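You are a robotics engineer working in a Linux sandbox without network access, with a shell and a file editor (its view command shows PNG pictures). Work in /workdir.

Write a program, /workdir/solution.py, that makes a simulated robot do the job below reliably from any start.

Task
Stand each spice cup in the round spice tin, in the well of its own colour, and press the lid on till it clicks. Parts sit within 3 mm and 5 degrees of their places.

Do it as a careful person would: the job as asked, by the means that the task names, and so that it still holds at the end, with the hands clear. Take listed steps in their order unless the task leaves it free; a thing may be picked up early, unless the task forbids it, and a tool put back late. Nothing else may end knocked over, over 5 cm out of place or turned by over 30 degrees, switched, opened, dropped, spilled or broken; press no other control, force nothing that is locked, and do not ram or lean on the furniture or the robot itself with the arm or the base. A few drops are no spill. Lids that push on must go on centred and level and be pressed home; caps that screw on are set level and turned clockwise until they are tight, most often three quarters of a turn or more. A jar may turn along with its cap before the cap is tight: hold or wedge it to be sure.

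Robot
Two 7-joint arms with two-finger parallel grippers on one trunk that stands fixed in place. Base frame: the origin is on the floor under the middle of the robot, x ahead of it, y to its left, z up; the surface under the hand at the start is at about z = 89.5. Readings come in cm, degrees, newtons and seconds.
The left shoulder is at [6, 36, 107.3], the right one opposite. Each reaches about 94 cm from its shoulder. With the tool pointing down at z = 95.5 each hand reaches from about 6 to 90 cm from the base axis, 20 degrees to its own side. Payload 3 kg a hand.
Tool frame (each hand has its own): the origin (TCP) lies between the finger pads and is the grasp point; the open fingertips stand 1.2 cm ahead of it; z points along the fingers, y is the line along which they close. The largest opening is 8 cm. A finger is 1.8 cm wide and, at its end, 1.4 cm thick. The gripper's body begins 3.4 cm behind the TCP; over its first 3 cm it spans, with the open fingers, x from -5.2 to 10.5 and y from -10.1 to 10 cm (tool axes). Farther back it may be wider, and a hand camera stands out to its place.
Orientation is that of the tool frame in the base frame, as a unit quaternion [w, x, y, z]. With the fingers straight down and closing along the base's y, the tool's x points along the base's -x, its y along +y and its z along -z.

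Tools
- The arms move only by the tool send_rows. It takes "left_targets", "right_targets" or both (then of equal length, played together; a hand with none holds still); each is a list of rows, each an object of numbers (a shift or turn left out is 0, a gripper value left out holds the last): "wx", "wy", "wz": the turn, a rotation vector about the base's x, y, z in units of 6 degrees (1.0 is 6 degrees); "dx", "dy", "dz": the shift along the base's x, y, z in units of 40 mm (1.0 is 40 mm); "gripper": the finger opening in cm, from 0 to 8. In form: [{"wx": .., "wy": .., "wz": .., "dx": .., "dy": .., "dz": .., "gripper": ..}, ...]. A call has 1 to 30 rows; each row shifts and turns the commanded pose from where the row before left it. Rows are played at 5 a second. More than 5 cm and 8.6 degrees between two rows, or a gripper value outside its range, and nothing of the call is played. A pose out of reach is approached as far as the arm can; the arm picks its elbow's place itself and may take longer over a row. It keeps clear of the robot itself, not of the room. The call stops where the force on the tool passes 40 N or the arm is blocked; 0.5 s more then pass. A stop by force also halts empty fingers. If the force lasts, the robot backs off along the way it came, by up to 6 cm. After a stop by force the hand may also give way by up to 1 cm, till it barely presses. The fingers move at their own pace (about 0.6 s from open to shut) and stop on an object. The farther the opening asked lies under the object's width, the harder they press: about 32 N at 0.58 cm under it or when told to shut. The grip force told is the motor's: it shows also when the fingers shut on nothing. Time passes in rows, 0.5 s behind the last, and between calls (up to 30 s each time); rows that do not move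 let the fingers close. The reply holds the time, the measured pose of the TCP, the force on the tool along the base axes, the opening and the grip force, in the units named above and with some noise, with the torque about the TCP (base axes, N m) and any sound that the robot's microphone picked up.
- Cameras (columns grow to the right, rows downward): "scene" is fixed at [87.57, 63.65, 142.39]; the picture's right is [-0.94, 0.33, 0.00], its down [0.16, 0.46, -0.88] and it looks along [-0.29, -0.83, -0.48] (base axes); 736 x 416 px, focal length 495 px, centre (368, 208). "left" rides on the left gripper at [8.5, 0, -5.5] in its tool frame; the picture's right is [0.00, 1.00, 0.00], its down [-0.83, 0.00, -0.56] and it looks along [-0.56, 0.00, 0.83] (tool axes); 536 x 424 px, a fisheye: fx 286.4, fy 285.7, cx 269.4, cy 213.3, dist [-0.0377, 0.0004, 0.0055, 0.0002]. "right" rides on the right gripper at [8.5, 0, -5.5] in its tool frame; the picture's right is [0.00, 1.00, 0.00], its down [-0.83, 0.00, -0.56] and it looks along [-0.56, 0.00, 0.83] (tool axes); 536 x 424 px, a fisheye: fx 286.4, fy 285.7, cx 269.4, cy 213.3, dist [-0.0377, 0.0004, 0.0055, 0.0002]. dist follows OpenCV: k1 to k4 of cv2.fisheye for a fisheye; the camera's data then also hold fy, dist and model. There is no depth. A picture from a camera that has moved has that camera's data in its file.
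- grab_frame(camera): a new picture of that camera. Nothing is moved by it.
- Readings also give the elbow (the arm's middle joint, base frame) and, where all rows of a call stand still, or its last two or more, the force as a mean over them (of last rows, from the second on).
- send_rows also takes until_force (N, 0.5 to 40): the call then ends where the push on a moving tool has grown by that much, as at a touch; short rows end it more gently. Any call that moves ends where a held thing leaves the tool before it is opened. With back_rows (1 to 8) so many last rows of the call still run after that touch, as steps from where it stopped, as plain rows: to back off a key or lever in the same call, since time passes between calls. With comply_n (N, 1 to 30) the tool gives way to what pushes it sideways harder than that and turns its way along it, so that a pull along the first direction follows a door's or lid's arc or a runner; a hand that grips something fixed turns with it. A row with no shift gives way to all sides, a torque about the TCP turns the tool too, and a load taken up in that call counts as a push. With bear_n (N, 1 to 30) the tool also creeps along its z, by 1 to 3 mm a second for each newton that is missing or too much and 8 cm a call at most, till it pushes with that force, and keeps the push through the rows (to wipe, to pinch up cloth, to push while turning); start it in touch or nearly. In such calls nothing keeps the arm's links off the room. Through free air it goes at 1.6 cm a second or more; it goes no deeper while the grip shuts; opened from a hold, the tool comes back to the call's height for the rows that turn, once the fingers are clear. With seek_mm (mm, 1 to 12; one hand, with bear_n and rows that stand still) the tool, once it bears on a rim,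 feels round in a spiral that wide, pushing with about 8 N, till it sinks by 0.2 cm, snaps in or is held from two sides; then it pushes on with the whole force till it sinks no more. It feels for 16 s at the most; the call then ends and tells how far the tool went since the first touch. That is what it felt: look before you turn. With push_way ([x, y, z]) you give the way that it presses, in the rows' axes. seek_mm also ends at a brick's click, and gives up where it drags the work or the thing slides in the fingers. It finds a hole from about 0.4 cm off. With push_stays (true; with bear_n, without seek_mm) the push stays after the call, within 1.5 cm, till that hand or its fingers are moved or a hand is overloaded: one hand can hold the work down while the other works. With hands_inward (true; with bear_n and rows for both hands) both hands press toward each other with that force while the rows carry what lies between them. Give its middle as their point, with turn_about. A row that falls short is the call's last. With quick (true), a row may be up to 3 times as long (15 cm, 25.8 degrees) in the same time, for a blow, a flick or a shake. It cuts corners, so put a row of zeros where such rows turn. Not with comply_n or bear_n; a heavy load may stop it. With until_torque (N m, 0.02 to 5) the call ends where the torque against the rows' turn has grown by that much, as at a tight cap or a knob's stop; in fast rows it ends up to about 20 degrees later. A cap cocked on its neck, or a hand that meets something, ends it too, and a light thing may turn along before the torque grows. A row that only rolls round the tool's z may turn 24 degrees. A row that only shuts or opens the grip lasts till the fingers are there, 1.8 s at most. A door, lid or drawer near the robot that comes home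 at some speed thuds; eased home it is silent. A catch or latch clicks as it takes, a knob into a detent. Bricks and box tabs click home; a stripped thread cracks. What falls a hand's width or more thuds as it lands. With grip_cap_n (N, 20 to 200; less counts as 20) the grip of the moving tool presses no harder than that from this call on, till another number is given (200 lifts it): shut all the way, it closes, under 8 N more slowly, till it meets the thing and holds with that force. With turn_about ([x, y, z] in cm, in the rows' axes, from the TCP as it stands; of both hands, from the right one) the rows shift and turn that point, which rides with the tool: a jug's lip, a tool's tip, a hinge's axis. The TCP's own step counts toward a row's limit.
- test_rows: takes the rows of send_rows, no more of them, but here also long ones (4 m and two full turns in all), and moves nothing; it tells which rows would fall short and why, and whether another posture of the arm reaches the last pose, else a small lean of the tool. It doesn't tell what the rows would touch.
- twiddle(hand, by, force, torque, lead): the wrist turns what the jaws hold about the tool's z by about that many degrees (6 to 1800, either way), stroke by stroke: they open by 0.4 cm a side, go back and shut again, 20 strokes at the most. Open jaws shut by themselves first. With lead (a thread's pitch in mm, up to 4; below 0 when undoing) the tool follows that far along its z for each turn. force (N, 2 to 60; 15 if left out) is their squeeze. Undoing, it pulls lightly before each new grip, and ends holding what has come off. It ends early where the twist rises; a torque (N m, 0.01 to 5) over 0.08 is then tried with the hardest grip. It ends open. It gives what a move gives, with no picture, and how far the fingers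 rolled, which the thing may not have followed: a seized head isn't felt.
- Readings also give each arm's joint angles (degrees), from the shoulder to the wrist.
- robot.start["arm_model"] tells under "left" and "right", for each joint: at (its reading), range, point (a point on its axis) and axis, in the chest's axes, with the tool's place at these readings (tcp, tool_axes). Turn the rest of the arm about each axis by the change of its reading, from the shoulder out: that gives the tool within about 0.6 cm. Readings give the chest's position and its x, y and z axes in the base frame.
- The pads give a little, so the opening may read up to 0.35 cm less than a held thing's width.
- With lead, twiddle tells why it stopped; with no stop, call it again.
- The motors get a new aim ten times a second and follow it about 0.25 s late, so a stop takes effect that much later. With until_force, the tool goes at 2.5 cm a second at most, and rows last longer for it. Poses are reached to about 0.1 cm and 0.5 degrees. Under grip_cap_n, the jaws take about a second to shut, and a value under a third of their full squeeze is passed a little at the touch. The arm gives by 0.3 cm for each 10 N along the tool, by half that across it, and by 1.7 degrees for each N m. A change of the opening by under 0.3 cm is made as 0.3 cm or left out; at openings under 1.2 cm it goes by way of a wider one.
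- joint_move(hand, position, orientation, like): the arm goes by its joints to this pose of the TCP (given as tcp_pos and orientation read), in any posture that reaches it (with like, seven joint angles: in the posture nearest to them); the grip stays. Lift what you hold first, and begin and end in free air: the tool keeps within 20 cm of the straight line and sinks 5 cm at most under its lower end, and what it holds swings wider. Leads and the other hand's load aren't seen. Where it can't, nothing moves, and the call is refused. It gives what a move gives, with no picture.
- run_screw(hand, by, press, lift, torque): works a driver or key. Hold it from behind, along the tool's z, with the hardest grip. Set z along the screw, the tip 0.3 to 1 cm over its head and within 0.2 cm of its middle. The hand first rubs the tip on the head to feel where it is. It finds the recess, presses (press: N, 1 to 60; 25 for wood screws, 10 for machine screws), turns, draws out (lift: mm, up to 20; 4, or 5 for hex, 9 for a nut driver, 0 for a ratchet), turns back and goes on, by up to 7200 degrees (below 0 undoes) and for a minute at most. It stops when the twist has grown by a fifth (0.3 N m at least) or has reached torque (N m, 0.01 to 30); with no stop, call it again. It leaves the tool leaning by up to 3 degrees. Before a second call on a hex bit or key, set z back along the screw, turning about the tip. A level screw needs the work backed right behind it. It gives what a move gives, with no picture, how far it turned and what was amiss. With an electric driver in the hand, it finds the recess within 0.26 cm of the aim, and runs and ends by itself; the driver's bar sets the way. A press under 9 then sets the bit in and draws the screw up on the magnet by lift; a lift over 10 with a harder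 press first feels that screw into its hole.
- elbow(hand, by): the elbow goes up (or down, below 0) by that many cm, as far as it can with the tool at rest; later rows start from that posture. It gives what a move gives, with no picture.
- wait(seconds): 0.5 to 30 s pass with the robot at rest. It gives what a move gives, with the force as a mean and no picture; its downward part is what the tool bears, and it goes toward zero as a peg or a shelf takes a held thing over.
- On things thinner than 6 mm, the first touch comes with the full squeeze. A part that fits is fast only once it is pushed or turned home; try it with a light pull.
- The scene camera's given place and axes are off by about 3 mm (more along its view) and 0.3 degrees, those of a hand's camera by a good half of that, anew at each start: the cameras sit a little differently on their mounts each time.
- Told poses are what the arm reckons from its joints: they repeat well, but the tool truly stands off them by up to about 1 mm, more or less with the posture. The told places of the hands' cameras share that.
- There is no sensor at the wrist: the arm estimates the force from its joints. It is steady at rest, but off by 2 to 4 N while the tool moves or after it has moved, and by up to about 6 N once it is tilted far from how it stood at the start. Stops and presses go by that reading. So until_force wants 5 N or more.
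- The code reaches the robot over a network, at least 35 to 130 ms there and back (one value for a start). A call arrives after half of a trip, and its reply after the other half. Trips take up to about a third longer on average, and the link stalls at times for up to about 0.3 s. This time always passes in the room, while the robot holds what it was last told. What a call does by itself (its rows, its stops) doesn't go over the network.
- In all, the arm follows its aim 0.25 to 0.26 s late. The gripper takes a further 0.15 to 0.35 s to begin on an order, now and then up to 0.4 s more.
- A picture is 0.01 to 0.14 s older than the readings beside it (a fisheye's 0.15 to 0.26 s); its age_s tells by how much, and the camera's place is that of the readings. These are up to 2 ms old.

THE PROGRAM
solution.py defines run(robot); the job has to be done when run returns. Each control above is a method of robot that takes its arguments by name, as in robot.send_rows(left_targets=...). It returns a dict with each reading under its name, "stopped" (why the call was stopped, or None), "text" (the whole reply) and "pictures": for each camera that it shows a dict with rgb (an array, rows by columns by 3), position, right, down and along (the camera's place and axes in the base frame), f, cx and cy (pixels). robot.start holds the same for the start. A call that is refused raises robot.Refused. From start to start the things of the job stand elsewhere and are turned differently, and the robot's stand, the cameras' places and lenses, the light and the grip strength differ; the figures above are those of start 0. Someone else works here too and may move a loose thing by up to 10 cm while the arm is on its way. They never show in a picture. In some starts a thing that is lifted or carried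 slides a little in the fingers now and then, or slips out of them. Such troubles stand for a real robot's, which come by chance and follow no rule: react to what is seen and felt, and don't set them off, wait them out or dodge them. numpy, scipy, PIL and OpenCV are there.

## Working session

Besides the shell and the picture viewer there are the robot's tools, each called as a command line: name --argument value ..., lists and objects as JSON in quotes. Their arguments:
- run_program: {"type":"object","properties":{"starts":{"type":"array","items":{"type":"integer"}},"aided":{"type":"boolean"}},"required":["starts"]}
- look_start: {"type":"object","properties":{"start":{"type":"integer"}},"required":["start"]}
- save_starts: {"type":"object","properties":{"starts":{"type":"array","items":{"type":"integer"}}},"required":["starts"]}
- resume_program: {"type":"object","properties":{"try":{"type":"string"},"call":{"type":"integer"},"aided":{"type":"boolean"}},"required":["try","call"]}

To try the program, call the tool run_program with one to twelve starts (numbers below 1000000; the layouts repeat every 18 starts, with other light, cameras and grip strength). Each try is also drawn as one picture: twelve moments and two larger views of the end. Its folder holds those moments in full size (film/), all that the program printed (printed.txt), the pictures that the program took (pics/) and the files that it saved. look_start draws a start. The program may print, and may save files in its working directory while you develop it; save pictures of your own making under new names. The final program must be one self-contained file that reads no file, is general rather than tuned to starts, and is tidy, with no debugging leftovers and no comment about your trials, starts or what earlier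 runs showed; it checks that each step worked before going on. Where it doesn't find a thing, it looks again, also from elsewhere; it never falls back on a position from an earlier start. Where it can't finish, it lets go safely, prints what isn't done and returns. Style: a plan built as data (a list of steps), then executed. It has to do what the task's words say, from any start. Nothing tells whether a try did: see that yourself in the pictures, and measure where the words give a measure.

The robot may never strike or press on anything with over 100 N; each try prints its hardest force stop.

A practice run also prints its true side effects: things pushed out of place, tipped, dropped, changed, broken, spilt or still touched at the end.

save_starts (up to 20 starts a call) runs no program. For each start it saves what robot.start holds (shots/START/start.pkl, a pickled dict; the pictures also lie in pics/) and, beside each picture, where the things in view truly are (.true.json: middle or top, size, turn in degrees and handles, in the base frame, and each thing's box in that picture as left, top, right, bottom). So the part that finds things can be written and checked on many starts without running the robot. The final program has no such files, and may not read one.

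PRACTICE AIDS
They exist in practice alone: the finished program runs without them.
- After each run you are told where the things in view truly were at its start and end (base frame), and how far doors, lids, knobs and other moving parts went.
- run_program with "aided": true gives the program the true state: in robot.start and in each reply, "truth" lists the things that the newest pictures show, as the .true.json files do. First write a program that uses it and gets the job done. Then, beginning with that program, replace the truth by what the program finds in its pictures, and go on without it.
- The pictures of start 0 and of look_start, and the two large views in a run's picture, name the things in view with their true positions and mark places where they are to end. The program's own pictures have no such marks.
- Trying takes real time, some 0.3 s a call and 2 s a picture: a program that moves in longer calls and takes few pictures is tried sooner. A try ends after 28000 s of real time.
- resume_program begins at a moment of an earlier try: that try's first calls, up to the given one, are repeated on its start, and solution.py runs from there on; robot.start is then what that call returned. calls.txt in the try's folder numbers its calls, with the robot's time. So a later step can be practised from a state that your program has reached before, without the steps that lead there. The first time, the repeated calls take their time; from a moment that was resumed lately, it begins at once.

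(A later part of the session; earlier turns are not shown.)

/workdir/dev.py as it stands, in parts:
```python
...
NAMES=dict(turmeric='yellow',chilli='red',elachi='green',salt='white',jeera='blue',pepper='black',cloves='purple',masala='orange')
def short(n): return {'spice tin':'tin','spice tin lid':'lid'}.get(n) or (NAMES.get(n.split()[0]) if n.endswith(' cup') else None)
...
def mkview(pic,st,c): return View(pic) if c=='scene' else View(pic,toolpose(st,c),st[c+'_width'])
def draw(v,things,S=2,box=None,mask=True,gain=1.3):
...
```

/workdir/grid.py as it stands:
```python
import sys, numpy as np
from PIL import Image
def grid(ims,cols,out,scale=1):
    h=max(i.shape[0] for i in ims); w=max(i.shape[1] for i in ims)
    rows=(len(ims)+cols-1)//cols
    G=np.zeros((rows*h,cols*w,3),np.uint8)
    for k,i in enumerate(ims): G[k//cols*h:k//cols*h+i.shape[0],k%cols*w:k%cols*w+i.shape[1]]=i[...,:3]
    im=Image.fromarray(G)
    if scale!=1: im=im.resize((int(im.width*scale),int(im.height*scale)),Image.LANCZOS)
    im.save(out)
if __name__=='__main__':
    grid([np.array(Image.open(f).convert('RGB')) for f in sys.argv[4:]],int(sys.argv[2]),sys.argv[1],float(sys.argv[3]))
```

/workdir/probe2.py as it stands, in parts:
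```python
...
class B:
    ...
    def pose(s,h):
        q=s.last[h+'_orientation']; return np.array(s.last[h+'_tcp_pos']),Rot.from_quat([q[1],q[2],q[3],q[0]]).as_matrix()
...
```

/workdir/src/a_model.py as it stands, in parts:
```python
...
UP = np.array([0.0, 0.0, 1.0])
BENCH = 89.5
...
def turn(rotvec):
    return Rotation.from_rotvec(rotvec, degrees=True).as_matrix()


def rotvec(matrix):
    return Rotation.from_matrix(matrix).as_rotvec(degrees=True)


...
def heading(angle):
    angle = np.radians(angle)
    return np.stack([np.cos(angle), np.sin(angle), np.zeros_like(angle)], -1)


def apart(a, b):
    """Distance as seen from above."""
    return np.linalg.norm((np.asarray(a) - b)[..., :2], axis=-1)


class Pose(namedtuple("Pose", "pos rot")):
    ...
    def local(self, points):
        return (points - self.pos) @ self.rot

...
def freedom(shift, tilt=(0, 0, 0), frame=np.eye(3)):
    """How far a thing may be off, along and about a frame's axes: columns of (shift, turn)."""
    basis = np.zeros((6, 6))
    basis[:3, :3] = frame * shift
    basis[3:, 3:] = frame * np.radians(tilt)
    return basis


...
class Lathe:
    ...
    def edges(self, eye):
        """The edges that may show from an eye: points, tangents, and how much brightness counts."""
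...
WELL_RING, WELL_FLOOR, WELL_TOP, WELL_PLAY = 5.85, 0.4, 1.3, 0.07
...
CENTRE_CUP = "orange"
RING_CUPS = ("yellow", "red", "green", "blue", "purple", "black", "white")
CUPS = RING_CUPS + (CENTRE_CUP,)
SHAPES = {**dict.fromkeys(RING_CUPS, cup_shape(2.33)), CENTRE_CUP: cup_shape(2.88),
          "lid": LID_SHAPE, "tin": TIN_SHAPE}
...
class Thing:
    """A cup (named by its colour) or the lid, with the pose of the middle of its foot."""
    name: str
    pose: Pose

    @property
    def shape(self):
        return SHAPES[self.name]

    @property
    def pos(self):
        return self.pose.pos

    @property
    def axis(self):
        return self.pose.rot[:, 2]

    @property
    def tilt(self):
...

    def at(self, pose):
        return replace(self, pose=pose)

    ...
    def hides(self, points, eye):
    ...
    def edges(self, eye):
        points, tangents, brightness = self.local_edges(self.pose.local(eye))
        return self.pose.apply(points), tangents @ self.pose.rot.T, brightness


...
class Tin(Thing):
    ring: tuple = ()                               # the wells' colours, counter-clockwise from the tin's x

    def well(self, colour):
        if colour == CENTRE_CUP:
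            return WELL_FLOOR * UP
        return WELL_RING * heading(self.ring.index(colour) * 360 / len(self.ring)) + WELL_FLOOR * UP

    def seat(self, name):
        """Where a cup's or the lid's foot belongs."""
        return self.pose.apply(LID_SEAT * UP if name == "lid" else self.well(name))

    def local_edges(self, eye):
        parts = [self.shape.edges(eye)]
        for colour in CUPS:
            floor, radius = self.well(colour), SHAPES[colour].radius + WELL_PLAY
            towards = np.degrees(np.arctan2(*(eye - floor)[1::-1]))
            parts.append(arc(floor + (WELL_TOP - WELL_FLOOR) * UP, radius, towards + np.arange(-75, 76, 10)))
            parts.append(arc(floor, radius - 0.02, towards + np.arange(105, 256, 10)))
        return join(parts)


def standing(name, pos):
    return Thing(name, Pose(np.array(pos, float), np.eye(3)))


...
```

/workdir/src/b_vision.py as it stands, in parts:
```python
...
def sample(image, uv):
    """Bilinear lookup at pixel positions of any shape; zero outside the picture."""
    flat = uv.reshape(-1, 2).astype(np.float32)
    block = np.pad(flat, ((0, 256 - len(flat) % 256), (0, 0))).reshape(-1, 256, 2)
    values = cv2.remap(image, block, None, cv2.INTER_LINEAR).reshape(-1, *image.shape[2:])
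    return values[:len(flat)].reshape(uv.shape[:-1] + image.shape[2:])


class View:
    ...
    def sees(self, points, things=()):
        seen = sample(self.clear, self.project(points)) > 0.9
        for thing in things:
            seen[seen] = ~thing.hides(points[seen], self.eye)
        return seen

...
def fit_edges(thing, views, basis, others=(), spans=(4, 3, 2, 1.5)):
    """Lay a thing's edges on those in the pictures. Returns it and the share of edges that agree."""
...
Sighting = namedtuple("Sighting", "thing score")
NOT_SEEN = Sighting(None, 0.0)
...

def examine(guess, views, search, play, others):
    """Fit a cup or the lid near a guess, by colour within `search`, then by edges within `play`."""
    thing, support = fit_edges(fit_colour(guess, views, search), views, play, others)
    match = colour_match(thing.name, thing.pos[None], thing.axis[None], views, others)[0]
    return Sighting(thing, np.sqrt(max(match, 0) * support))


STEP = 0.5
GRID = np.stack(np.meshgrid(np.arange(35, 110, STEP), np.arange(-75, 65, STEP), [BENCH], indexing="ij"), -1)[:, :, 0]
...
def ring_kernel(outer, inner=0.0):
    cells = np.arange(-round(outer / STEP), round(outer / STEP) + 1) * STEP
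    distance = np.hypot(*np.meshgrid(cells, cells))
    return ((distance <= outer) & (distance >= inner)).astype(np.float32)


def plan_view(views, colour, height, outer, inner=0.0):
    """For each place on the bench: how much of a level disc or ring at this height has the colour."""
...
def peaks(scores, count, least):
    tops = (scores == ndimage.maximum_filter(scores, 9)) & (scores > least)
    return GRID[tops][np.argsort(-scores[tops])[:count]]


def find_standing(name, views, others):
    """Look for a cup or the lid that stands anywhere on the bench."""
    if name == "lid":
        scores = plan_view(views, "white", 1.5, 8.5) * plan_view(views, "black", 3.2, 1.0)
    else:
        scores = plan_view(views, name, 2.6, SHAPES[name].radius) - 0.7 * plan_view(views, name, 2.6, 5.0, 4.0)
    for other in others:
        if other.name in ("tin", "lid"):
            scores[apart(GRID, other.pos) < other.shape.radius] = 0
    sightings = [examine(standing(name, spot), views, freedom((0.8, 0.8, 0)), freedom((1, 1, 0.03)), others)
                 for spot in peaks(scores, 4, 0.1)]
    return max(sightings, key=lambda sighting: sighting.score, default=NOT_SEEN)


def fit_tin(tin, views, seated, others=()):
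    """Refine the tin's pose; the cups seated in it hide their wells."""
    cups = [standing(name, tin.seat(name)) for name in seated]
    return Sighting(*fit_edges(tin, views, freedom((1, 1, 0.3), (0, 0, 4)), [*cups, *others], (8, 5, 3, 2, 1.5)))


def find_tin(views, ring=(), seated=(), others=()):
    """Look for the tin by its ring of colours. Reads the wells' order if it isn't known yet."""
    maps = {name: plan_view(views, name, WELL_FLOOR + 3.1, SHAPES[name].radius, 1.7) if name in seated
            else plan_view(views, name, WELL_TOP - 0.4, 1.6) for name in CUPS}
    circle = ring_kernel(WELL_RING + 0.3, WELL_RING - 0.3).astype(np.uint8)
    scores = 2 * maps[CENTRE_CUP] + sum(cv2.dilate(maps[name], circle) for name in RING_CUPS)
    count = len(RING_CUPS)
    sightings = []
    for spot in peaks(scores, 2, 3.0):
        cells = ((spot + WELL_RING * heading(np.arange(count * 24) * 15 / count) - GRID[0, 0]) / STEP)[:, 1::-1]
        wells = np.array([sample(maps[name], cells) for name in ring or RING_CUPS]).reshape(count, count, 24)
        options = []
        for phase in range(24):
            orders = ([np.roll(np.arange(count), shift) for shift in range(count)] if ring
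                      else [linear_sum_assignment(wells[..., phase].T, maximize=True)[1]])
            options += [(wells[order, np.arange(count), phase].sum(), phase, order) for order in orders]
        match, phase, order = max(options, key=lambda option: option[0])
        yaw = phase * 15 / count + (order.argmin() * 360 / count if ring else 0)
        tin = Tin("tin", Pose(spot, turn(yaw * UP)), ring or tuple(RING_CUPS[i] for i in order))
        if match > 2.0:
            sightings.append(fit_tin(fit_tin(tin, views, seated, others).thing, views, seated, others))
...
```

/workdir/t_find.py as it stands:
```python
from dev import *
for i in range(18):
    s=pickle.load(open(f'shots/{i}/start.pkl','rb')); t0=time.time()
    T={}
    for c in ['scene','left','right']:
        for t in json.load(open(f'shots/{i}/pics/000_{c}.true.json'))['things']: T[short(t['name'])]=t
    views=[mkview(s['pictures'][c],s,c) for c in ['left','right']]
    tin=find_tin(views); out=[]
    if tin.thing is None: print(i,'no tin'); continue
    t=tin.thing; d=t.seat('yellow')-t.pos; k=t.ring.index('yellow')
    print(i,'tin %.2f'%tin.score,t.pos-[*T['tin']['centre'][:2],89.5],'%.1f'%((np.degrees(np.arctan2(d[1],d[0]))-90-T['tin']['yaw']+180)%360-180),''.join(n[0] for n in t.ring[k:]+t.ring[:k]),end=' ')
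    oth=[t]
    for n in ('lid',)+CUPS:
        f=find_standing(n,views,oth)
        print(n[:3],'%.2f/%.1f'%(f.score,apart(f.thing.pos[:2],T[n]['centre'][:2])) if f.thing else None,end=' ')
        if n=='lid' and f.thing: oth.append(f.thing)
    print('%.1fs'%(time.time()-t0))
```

View /workdir/view/blue.png

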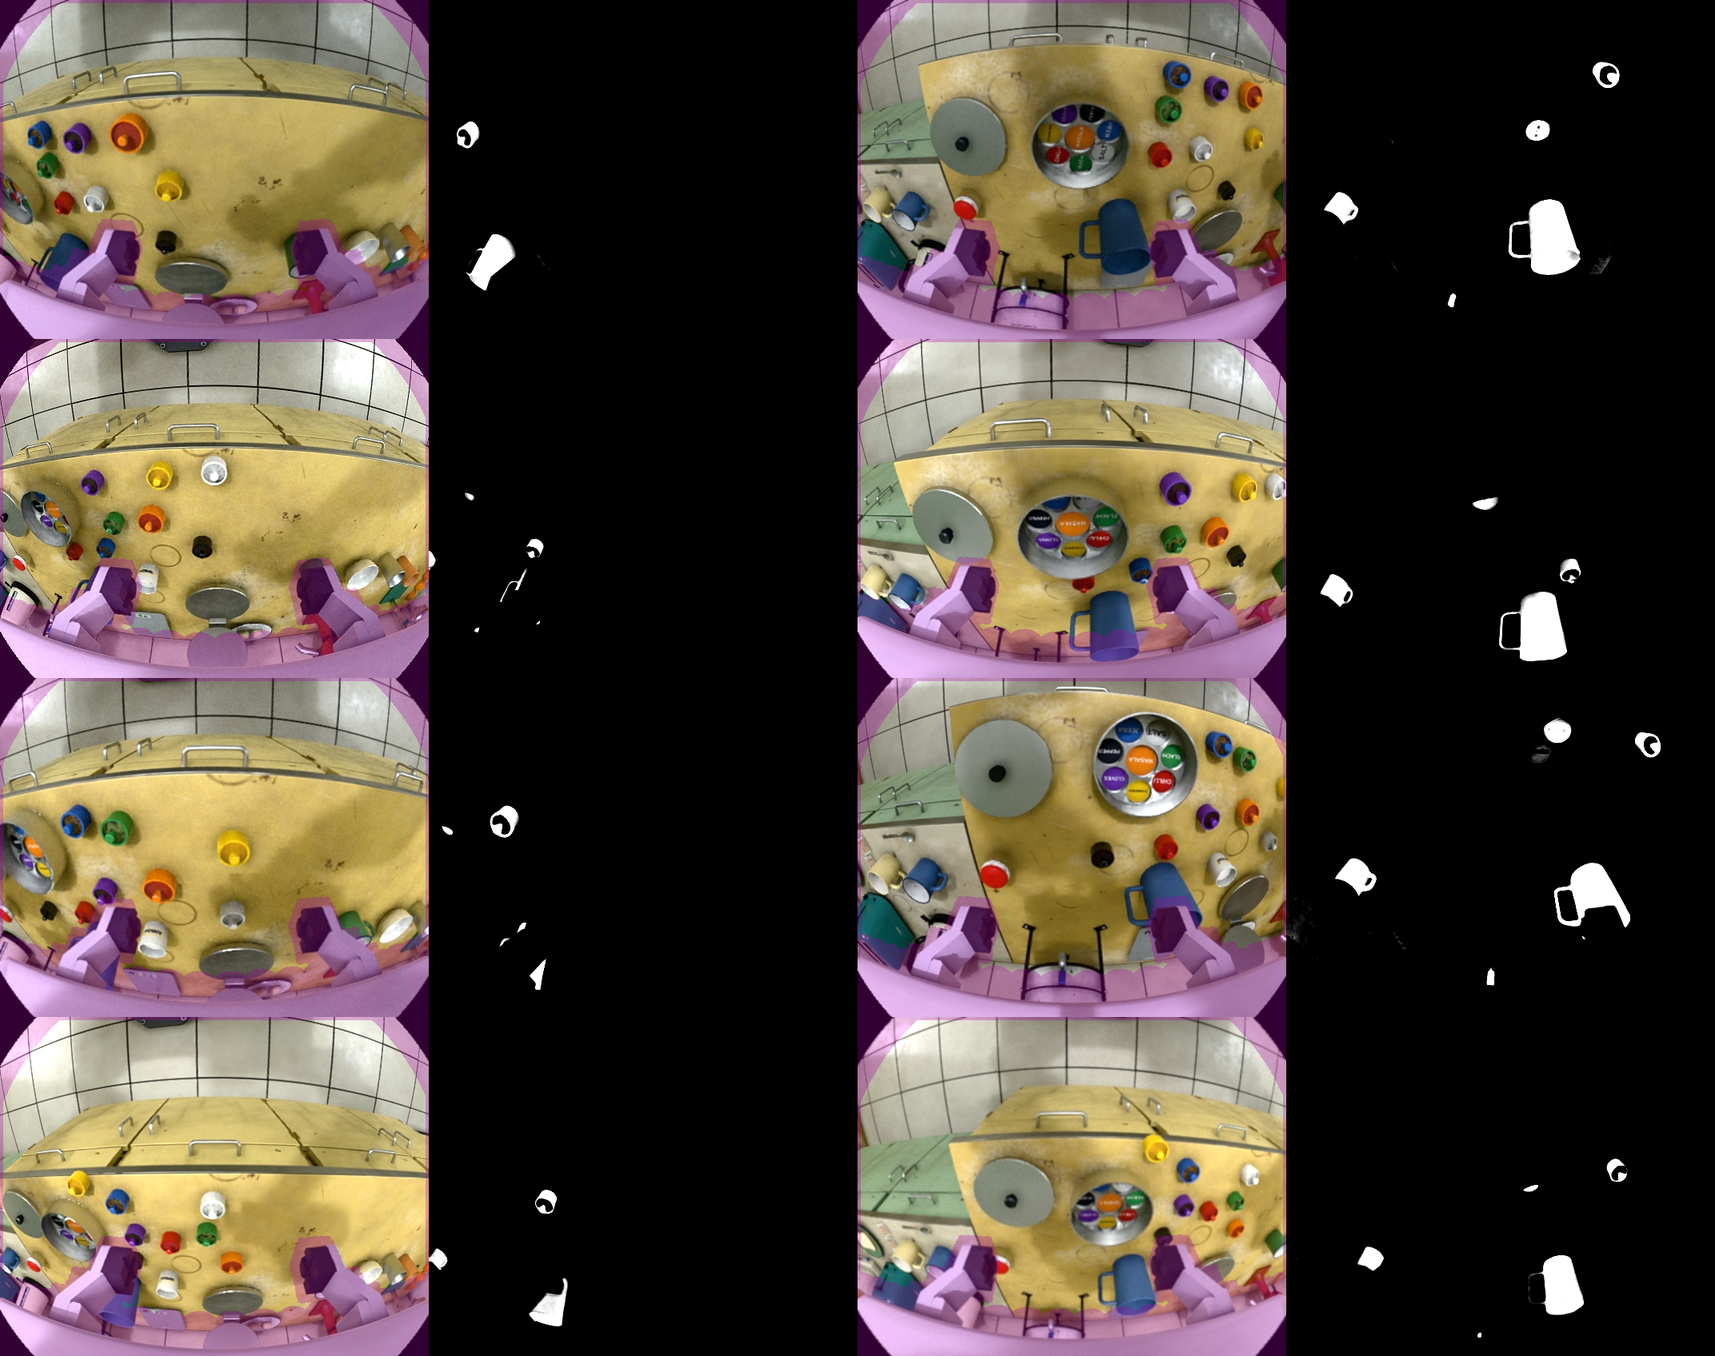

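```bash
cd /workdir && python - <<'E'
import re
a=open('src/a_model.py').read()
a=a.replace('''    def at(self, pose):
''','''    @property
    def parts(self):
        return [self]

    def at(self, pose):
''')
a=a.replace('''    ring: tuple = ()                               # the wells' colours, counter-clockwise from the tin's x
''','''    ring: tuple = ()                               # the wells' colours, counter-clockwise from the tin's x
    seated: frozenset = frozenset()                # the cups that stand in their wells

    @property
    def parts(self):
        return [self] + [standing(colour, self.seat(colour)) for colour in self.seated]
''')
a=a.replace('''            floor, radius = self.well(colour), SHAPES[colour].radius + WELL_PLAY
            towards''','''            floor, radius = self.well(colour), SHAPES[colour].radius + WELL_PLAY
            if colour in self.seated:
                points, tangents, brightness = standing(colour, floor).edges(eye)
                above = points[:, 2] > WELL_TOP
                parts.append((points[above], tangents[above], brightness[above]))
                continue
            towards''')
open('src/a_model.py','w').write(a)
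b=open('src/b_vision.py').read()
b=b.replace('''        for thing in things:
            seen[seen] = ~thing.hides(points[seen], self.eye)
''','''        for part in (part for thing in things for part in thing.parts):
            seen[seen] = ~part.hides(points[seen], self.eye)
''')
i=b.index('def find_standing')
b=b[:i]+'''def find_standing(name, views, others):
    """Look for a cup or the lid that stands anywhere on the bench."""
    radius = SHAPES[name].radius
    if name == "lid":
        scores = plan_view(views, "white", 1.5, 8.5) * plan_view(views, "black", 3.2, 1.0)
    else:
        scores = plan_view(views, name, 2.6, radius) - 0.7 * plan_view(views, name, 2.6, 5.0, 4.0)
    scores *= np.minimum(plan_view(views, "bench", 0, radius + 3, radius + 0.5) / 0.3, 1)
    for other in others:
        if other.name in ("tin", "lid"):
            scores[apart(GRID, other.pos) < other.shape.radius] = 0
    return best_of(examine(standing(name, spot), views, freedom((0.8, 0.8, 0)), freedom((1, 1, 0.03)), others)
                   for spot in peaks(scores, 6, 0.1))


def fit_tin(tin, views, others=()):
    return Sighting(*fit_edges(tin, views, freedom((1, 1, 0.3), (0, 0, 4)), others, (8, 5, 3, 2, 1.5)))


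def find_tin(views, ring=(), seated=frozenset(), others=()):
    """Look for the tin by its ring of colours. Reads the wells' order if it isn't known yet."""
    maps = {name: plan_view(views, name, WELL_FLOOR + 3.1, SHAPES[name].radius, 1.7) if name in seated
            else plan_view(views, name, WELL_TOP - 0.4, 1.6) for name in CUPS}
    circle = ring_kernel(WELL_RING + 0.3, WELL_RING - 0.3).astype(np.uint8)
    scores = 2 * maps[CENTRE_CUP] + sum(cv2.dilate(maps[name], circle) for name in RING_CUPS)
    count = len(RING_CUPS)
    sightings = []
    for spot in peaks(scores, 2, 3.0):
        cells = ((spot + WELL_RING * heading(np.arange(count * 24) * 15 / count) - GRID[0, 0]) / STEP)[:, 1::-1]
        wells = np.array([sample(maps[name], cells) for name in ring or RING_CUPS]).reshape(count, count, 24)
        options = []
        for phase in range(24):
            orders = ([np.roll(np.arange(count), shift) for shift in range(count)] if ring
                      else [linear_sum_assignment(wells[..., phase].T, maximize=True)[1]])
            options += [(wells[order, np.arange(count), phase].sum(), phase, order) for order in orders]
        match, phase, order = max(options, key=lambda option: option[0])
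        yaw = phase * 15 / count + (order.argmin() * 360 / count if ring else 0)
        tin = Tin("tin", Pose(spot, turn(yaw * UP)), ring or tuple(RING_CUPS[i] for i in order), seated)
        if match > 2.0:
            sightings.append(fit_tin(fit_tin(tin, views, others).thing, views, others))
    return best_of(sightings)
'''
b=b.replace('''def examine(''','''def best_of(sightings):
    return max(sightings, key=lambda sighting: sighting.score, default=NOT_SEEN)


def examine(''')
open('src/b_vision.py','w').write(b)
E
python t_find.py
cat > t_close.py <<'E'
from dev import *
L=pickle.load(open('runs/004_start0/log.pkl','rb'))
ring=('yellow','red','green','white','blue','black','purple')
seated=set(); ims=[]
for i,(tag,c,r,st) in enumerate(L):
    if c=='scene' or i==0: continue
    T={short(t['name']):t for t in r['truth']}
    v=mkview(r['pictures'][c],st,c); w=tag.split(); n=NAMES.get(w[0],w[0]); ph=w[1] if len(w)>1 else ''
    out=f'{i} {tag:16s}'; things=[]; t0=time.time()
    if n in CUPS+('lid',) and n in T:
        S=SHAPES[n]; tr=np.array(T[n]['centre'])-S.height/2*UP
        g=standing(n,tr+[.2,-.2,0])
        if ph=='':
            g=standing(n,[*g.pos[:2],BENCH]); f=examine(g,[v],freedom((.8,.8,0)),freedom((1,1,.03)),[])
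        else:
            f=examine(g,[v],freedom((.3,.2,.2),(3,3,0)),freedom((.5,.3,.3),(3,5,0),v.tool.rot),[])
        things.append(f.thing)
        out+=f' {f.score:.2f} err {f.thing.pos-tr} tilt {f.thing.axis[:2]*57.3} knob in tool {v.tool.local(f.thing.knob)}'
    if 'tin' in T and (n=='tin' or ph in('over','low','down','released','placed')) and n!='lid':
        tr=np.array([*T['tin']['centre'][:2],BENCH])
        g=Tin('tin',Pose(tr+[.2,.2,0],turn((T['tin']['yaw']+92)*UP)),ring,frozenset(seated))
        f=fit_tin(g,[v],things); things.append(f.thing)
        out+=f' | tin {f.score:.2f} {f.thing.pos-tr} {(rotvec(f.thing.pose.rot)[2]-90-T["tin"]["yaw"]+180)%360-180:.1f}'
        if n in CUPS: out+=f' rel {things[0].pos-f.thing.seat(n)}'
    if ph=='placed': seated.add(n)
    print(out,'%.1fs'%(time.time()-t0))
    if i in (2,9,12,13,44,49,54,55,60): ims.append(draw(v,things,1.2))
grid(ims,3,'view/close.png',1)
E
python t_close.py
```

```text
0 tin 0.87 [-0.22 -0.25 -0.02] 0.5 yrgwbbp lid 0.85/0.3 yel 0.77/0.1 red 0.74/0.0 gre 0.76/0.1 blu 0.68/0.1 pur 0.69/0.1 bla 0.79/0.2 whi 0.83/0.1 ora 0.79/0.1 4.3s
1 tin 0.85 [-0.25 -0.05 -0.24] -0.2 yrgwbbp lid 0.82/0.3 yel 0.63/0.4 red 0.67/0.3 gre 0.87/0.1 blu 0.70/0.4 pur 0.75/0.2 bla 0.58/0.3 whi 0.78/0.3 ora 0.85/0.3 4.2s
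2 tin 0.85 [-0.11  0.1   0.13] 0.4 yrgwbbp lid 0.71/0.2 yel 0.78/0.1 red 0.75/0.2 gre 0.87/0.1 blu 0.75/0.2 pur 0.87/0.2 bla 0.76/0.1 whi 0.89/0.1 ora 0.91/0.2 3.2s
3 tin 0.90 [0.04 0.05 0.05] 0.0 yrgwbbp lid 0.93/0.2 yel 0.55/0.2 red 0.84/0.1 gre 0.86/0.1 blu 0.85/0.1 pur 0.87/0.0 bla 0.79/85.9 whi 0.70/0.1 ora 0.93/0.1 3.5s
4 tin 0.88 [-0.23 -0.03 -0.16] -0.2 yrgwbbp lid 0.85/0.4 yel 0.73/0.2 red 0.76/0.4 gre 0.89/0.3 blu 0.83/0.3 pur 0.87/0.3 bla 0.71/0.3 whi 0.87/0.3 ora 0.91/0.3 3.6s
5 tin 0.84 [ 0.15 -0.38 -0.02] -0.1 yrgwbbp lid 0.88/0.4 yel 0.70/0.1 red 0.78/0.3 gre 0.85/0.4 blu 0.80/0.3 pur 0.83/0.4 bla 0.64/0.2 whi 0.86/0.2 ora 0.15/2.2 2.9s
6 tin 0.89 [-0.02  0.23 -0.1 ] -0.2 yrgwbbp lid 0.83/0.4 yel 0.72/0.1 red 0.70/0.2 gre 0.84/0.2 blu 0.77/0.3 pur 0.80/0.3 bla 0.67/0.3 whi 0.81/0.2 ora 0.83/0.1 3.2s
7 tin 0.90 [-0.11 -0.16 -0.07] 0.4 yrgwbbp lid 0.88/0.3 yel 0.77/0.2 red 0.80/0.2 gre 0.86/0.1 blu 0.87/0.1 pur 0.89/0.2 bla 0.72/0.2 whi 0.89/0.2 ora 0.91/0.2 3.1s
8 tin 0.88 [ 0.2  -0.   -0.16] -0.6 yrgwbbp lid 0.85/0.1 yel 0.91/0.3 red 0.79/0.2 gre 0.83/0.3 blu 0.81/0.3 pur 0.83/0.3 bla 0.73/0.2 whi 0.79/0.4 ora 0.87/0.3 2.9s
9 tin 0.87 [ 0.14 -0.05 -0.28] 0.0 yrgwbbp lid 0.80/0.3 yel 0.70/0.0 red 0.74/0.1 gre 0.80/0.2 blu 0.72/0.1 pur 0.74/0.0 bla 0.94/0.1 whi 0.84/0.2 ora 0.80/0.2 3.5s
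10 tin 0.89 [-0.06 -0.3  -0.04] -0.7 yrgwbbp lid 0.83/0.3 yel 0.71/0.2 red 0.73/0.4 gre 0.86/0.2 blu 0.34/70.8 pur 0.83/0.2 bla 0.72/0.3 whi 0.87/0.2 ora 0.89/0.3 4.0s
11 tin 0.88 [-0.29  0.11 -0.18] -0.2 yrgwbbp lid 0.76/0.5 yel 0.75/0.4 red 0.80/0.6 gre 0.86/0.3 blu 0.81/0.4 pur 0.80/0.5 bla 0.74/0.5 whi 0.89/0.3 ora 0.80/0.4 4.1s
12 tin 0.88 [ 0.04 -0.18 -0.15] 0.2 yrgwbbp lid 0.78/0.1 yel 0.76/0.2 red 0.80/0.3 gre 0.83/0.2 blu 0.81/0.2 pur 0.77/0.2 bla 0.75/0.2 whi 0.97/0.1 ora 0.86/0.2 3.3s
13 tin 0.86 [ 0.13  0.06 -0.21] 0.1 yrgwbbp lid 0.71/0.1 yel 0.85/0.2 red 0.81/0.3 gre 0.87/0.1 blu 0.88/0.0 pur 0.82/0.0 bla 0.68/0.0 whi 0.85/0.1 ora 0.80/0.0 3.1s
14 tin 0.92 [ 0.04  0.09 -0.1 ] -0.1 yrgwbbp lid 0.86/0.1 yel 0.82/0.1 red 0.77/0.1 gre 0.85/0.1 blu 0.79/0.0 pur 0.86/0.2 bla 0.64/0.1 whi 0.89/0.1 ora 0.92/0.1 3.8s
15 tin 0.85 [-0.42 -0.08  0.29] 0.2 yrgwbbp lid 0.94/0.4 yel 0.80/0.4 red 0.69/0.4 gre 0.86/0.3 blu 0.42/95.1 pur 0.64/0.4 bla 0.71/0.3 whi 0.86/0.3 ora 0.91/0.4 4.1s
16 tin 0.72 [-0.24  0.13  0.03] 0.0 yrgwbbp lid 0.76/0.2 yel 0.80/0.4 red 0.84/0.3 gre 0.75/0.7 blu 0.71/0.4 pur 0.77/0.4 bla 0.69/0.4 whi 0.81/0.5 ora 0.82/0.6 5.5s
17 tin 0.90 [-0.18  0.1   0.09] -0.2 yrgwbbp lid 0.87/0.2 yel 0.65/0.1 red 0.83/0.2 gre 0.86/0.2 blu 0.90/0.1 pur 0.80/0.2 bla 0.69/0.2 whi 0.87/0.2 ora 0.91/0.1 3.9s
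1 tin              | tin 0.94 [-0.22 -0.23  0.15] 0.5 0.2s
2 tin              | tin 0.94 [-0.21 -0.22  0.16] 0.5 0.1s
3 tin              | tin 0.93 [-0.19 -0.21  0.17] 0.5 0.1s
4 tin              | tin 0.96 [-0.2  -0.22  0.15] 0.5 0.1s
5 tin              | tin 0.90 [-0.17 -0.22  0.13] 0.5 0.1s
6 tin              | tin 0.93 [ 0.04 -0.19  0.17] 0.4 0.1s
7 tin              | tin 0.86 [-0.23  0.04  0.21] 0.5 0.1s
8 tin              | tin 0.77 [-0.07  0.12  0.2 ] 0.4 0.1s
9 elachi           0.92 err [-0.09 -0.15  0.08] tilt [0. 0.] knob in tool [ 0.06 -0.1   6.95] 0.1s
10 elachi           0.93 err [-0.06 -0.12  0.12] tilt [0. 0.] knob in tool [ 0.09 -0.15  2.83] 0.1s
11 elachi gripped   0.87 err [-0.17 -0.13  0.15] tilt [ 0.2  -0.88] knob in tool [ 0.15 -0.16 -0.19] 0.1s
12 elachi lifted    0.96 err [-0.1  -0.11  0.11] tilt [-0.14 -0.89] knob in tool [ 0.09 -0.21 -0.15] 0.1s
13 elachi over      0.88 err [-0.2  -0.13  0.18] tilt [-0.01 -0.95] knob in tool [ 0.13 -0.19 -0.19] | tin 0.96 [-0.21 -0.24  0.16] 0.5 rel [0.07 0.06 6.57] 0.1s
14 elachi low       0.70 err [-0.34 -0.13 -0.22] tilt [ 7.27 -0.15] knob in tool [-0.22 -0.18  0.27] | tin 0.50 [-0.04 -0.16  0.14] 1.9 rel [-0.33 -0.25  1.29] 0.1s
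15 elachi down      0.83 err [ 0.11 -0.14  0.15] tilt [-3.63 -0.34] knob in tool [ 0.14 -0.23 -0.19] | tin 0.49 [ 0.03 -0.15  0.12] 1.6 rel [ 0.16 -0.24  0.08] 0.1s
16 elachi released  0.81 err [ 0.12 -0.12  0.21] tilt [-3.54 -0.22] knob in tool [ 0.12 -0.2  -0.15] | tin 0.47 [ 0.01 -0.13  0.13] 1.5 rel [ 0.19 -0.23  0.04] 0.1s
17 elachi placed    0.85 err [-0.07 -0.16  0.13] tilt [-0.79  0.14] knob in tool [-0.06 -0.1   6.41] | tin 0.96 [-0.2  -0.22  0.16] -0.4 rel [ 0.18  0.02 -0.08] 0.1s
18 jeera            0.91 err [-0.1  -0.2   0.07] tilt [0. 0.] knob in tool [ 0.24 -0.13  7.01] 0.1s
19 jeera            0.94 err [-0.07 -0.18  0.11] tilt [0. 0.] knob in tool [ 0.08 -0.21  2.84] 0.1s
20 jeera gripped    0.89 err [-0.15 -0.16  0.09] tilt [0.35 0.08] knob in tool [ 0.1  -0.17 -0.18] 0.0s
21 jeera lifted     0.94 err [-0.18 -0.23  0.16] tilt [0.25 0.57] knob in tool [ 0.15 -0.17 -0.21] 0.0s
22 jeera over       0.66 err [-0.2   0.04  0.16] tilt [ 0.18 -0.12] knob in tool [ 0.05 -0.18 -0.14] | tin 0.77 [-0.25 -0.01  0.16] -0.3 rel [ 0.1  -0.07  6.55] 0.1s
23 jeera low        0.33 err [-0.23 -0.05  0.1 ] tilt [-0.27  1.03] knob in tool [ 0.01 -0.19 -0.1 ] | tin 0.73 [-0.25 -0.    0.17] -0.3 rel [ 0.28 -0.16  1.48] 0.1s
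24 jeera down       0.02 err [ 0.04 -0.29  0.08] tilt [-1.97  3.17] knob in tool [-0.07 -0.17 -0.05] | tin 0.33 [0.05 0.12 0.02] 1.1 rel [ 0.09 -0.51  0.71] 0.1s
25 jeera released   0.07 err [ 0.05 -0.1  -0.05] tilt [ 0.   -0.25] knob in tool [-0.16 -0.03  0.78] | tin 0.87 [-0.17  0.06  0.18] 0.1 rel [ 0.31 -0.18 -0.28] 0.1s
26 jeera placed     0.61 err [-0.2  -0.02  0.11] tilt [-0.54  0.25] knob in tool [ 0.01 -0.21  6.51] | tin 0.78 [-0.19  0.05  0.17] 0.3 rel [ 0.1  -0.1  -0.11] 0.1s
27 cloves           0.93 err [-0.12 -0.23  0.08] tilt [0. 0.] knob in tool [ 0.13 -0.23  6.96] 0.0s
28 cloves           0.96 err [-0.12 -0.21  0.12] tilt [0. 0.] knob in tool [ 0.14 -0.17  2.89] 0.0s
29 cloves gripped   0.92 err [-0.2  -0.19  0.16] tilt [ 0.42 -0.16] knob in tool [ 0.13 -0.17 -0.24] 0.0s
30 cloves lifted    0.94 err [-0.17 -0.17  0.19] tilt [0.55 0.12] knob in tool [ 0.08 -0.17 -0.16] 0.0s
31 cloves over      0.84 err [-0.08 -0.21  0.22] tilt [0.3 0.7] knob in tool [ 0.14 -0.16 -0.23] | tin 0.88 [-0.02 -0.15  0.12] 0.1 rel [-0.03 -0.05  6.65] 0.1s
32 cloves low       0.50 err [-0.05 -0.13  0.14] tilt [-0.72 -0.56] knob in tool [ 0.14 -0.18 -0.18] | tin 0.82 [-0.02 -0.16  0.16] 0.1 rel [0.11 0.04 1.63] 0.1s
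33 cloves down      0.18 err [ 0.33 -0.02  0.07] tilt [-3.   -1.35] knob in tool [ 0.01 -0.16 -0.13] | tin 0.81 [-0.01 -0.15  0.18] 0.0 rel [ 0.38  0.13 -0.06] 0.1s
34 cloves released  0.31 err [0.43 0.09 0.16] tilt [-4.32 -2.76] knob in tool [ 0.02 -0.16 -0.12] | tin 0.82 [-0.01 -0.15  0.18] 0.0 rel [ 0.48  0.24 -0.07] 0.1s
35 cloves placed    0.62 err [ 0.11 -0.15  0.1 ] tilt [-1.54 -0.3 ] knob in tool [ 0.08 -0.18  6.47] | tin 0.84 [-0.02 -0.16  0.14] 0.0 rel [ 0.17  0.01 -0.1 ] 0.1s
36 chilli           0.92 err [-0.11 -0.21  0.08] tilt [0. 0.] knob in tool [ 0.13 -0.2   6.98] 0.0s
37 chilli           0.95 err [-0.09 -0.19  0.12] tilt [0. 0.] knob in tool [ 0.12 -0.17  2.87] 0.0s
38 chilli gripped   0.90 err [-0.19 -0.13  0.11] tilt [ 0.46 -0.22] knob in tool [ 0.11 -0.18 -0.19] 0.0s
39 chilli lifted    0.94 err [-0.16 -0.19  0.14] tilt [ 0.49 -0.32] knob in tool [ 0.11 -0.18 -0.16] 0.0s
40 chilli over      0.92 err [-0.32 -0.    0.15] tilt [ 0.68 -0.13] knob in tool [ 0.09 -0.2  -0.14] | tin 0.86 [-0.19  0.01  0.17] 0.4 rel [-0.43 -0.06  6.53] 0.1s
41 chilli low       0.90 err [-0.24 -0.01  0.3 ] tilt [-0.25  0.62] knob in tool [ 0.17 -0.16 -0.29] | tin 0.44 [0.01 0.01 0.06] 1.0 rel [-0.69 -0.1   1.79] 0.1s
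42 chilli down      0.77 err [-0.33 -0.2   0.17] tilt [1.85 2.16] knob in tool [ 0.06 -0.2  -0.14] | tin 0.52 [-0.04  0.    0.09] 0.7 rel [-0.72 -0.26  0.93] 0.1s
43 chilli released  0.84 err [-0.54 -0.07  0.23] tilt [8.42 0.52] knob in tool [-0.21  0.25  0.05] | tin 0.54 [-0.05 -0.    0.11] 0.6 rel [-0.71 -0.03  0.77] 0.1s
44 chilli placed    0.51 err [-0.01 -0.58  0.14] tilt [2.64 5.27] knob in tool [-0.45  0.36  6.52] | tin 0.87 [-0.18 -0.01  0.17] 0.5 rel [ 0.17 -0.52 -0.08] 0.1s
45 salt             0.98 err [-0.15 -0.2   0.09] tilt [0. 0.] knob in tool [ 0.12 -0.17  6.91] 0.0s
46 salt             0.98 err [-0.14 -0.18  0.14] tilt [0. 0.] knob in tool [ 0.2  -0.2   2.82] 0.0s
47 salt gripped     0.87 err [-0.2  -0.13  0.15] tilt [0.24 0.01] knob in tool [ 0.2  -0.18 -0.09] 0.0s
48 salt lifted      0.77 err [-0.29 -0.17  0.07] tilt [ 3.71 -1.73] knob in tool [-0.02 -0.29 -0.  ] 0.0s
49 salt over        0.71 err [-0.06 -0.21  0.18] tilt [ 0.79 -0.12] knob in tool [ 0.25 -0.15 -0.07] | tin 0.54 [ 0.07 -0.14  0.09] 0.5 rel [-0.1  -0.15  6.54] 0.1s
50 salt low         0.71 err [0.16 0.36 0.4 ] tilt [-2.76 -8.18] knob in tool [ 0.34 -0.14 -0.22] | tin 0.42 [ 0.16 -0.09  0.1 ] 1.1 rel [0.08 0.23 1.76] 0.1s
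51 salt down        0.55 err [-0.39 -0.52  0.22] tilt [-0.07  1.19] knob in tool [ 0.58  0.04 -0.17] | tin 0.27 [0.17 0.03 0.08] 1.6 rel [-0.44 -0.69  0.19] 0.1s
52 salt released    0.45 err [-0.44 -0.46  0.24] tilt [ 2.65 -0.34] knob in tool [ 0.48 -0.14 -0.07] | tin 0.29 [0.17 0.04 0.08] 1.6 rel [-0.49 -0.64  0.11] 0.1s
53 salt placed      0.53 err [-0.43 -0.5   0.1 ] tilt [6.61 4.92] knob in tool [ 0.04 -0.2   6.53] | tin 0.90 [ 0.06 -0.18  0.14] 0.3 rel [-0.47 -0.39 -0.09] 0.1s
54 tin full         | tin 0.88 [-0.12 -0.15  0.15] 0.3 0.1s
55 lid              0.85 err [-0.13 -0.19  0.09] tilt [0. 0.] knob in tool [ 0.2  -0.13 10.12] 0.1s
56 lid              0.48 err [-0.16 -0.16  0.06] tilt [0. 0.] knob in tool [-7.89 -0.13  5.1 ] 0.1s
57 lid              0.63 err [-0.15 -0.18  0.11] tilt [0. 0.] knob in tool [ 0.13 -0.19  4.12] 0.1s
58 lid              0.55 err [-0.13 -0.17  0.14] tilt [0. 0.] knob in tool [ 0.14 -0.19 -0.13] 0.1s
59 lid gripped      0.49 err [-0.15 -0.17  0.18] tilt [-0.52 -0.15] knob in tool [ 0.19 -0.2  -0.23] 0.1s
60 lid lifted       0.57 err [-0.14 -0.18  0.19] tilt [ 0.11 -0.17] knob in tool [ 0.19 -0.15 -0.21] 0.1s
61 lid over         0.69 err [-0.15 -0.2   0.2 ] tilt [-0.25 -0.08] knob in tool [ 0.19 -0.18 -0.21] 0.1s
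63 lid touch        0.69 err [-0.18 -0.16  0.12] tilt [-0.49  0.01] knob in tool [ 0.2  -0.18 -0.22] 0.1s
65 lid pressed      0.69 err [-0.16 -0.16  0.19] tilt [-0.48 -0.04] knob in tool [ 0.23 -0.18 -0.27] 0.1s
67 lid done         0.81 err [-0.2  -0.19  0.17] tilt [-0.34  0.1 ] knob in tool [-0.06 -0.2   4.99] 0.1s
```

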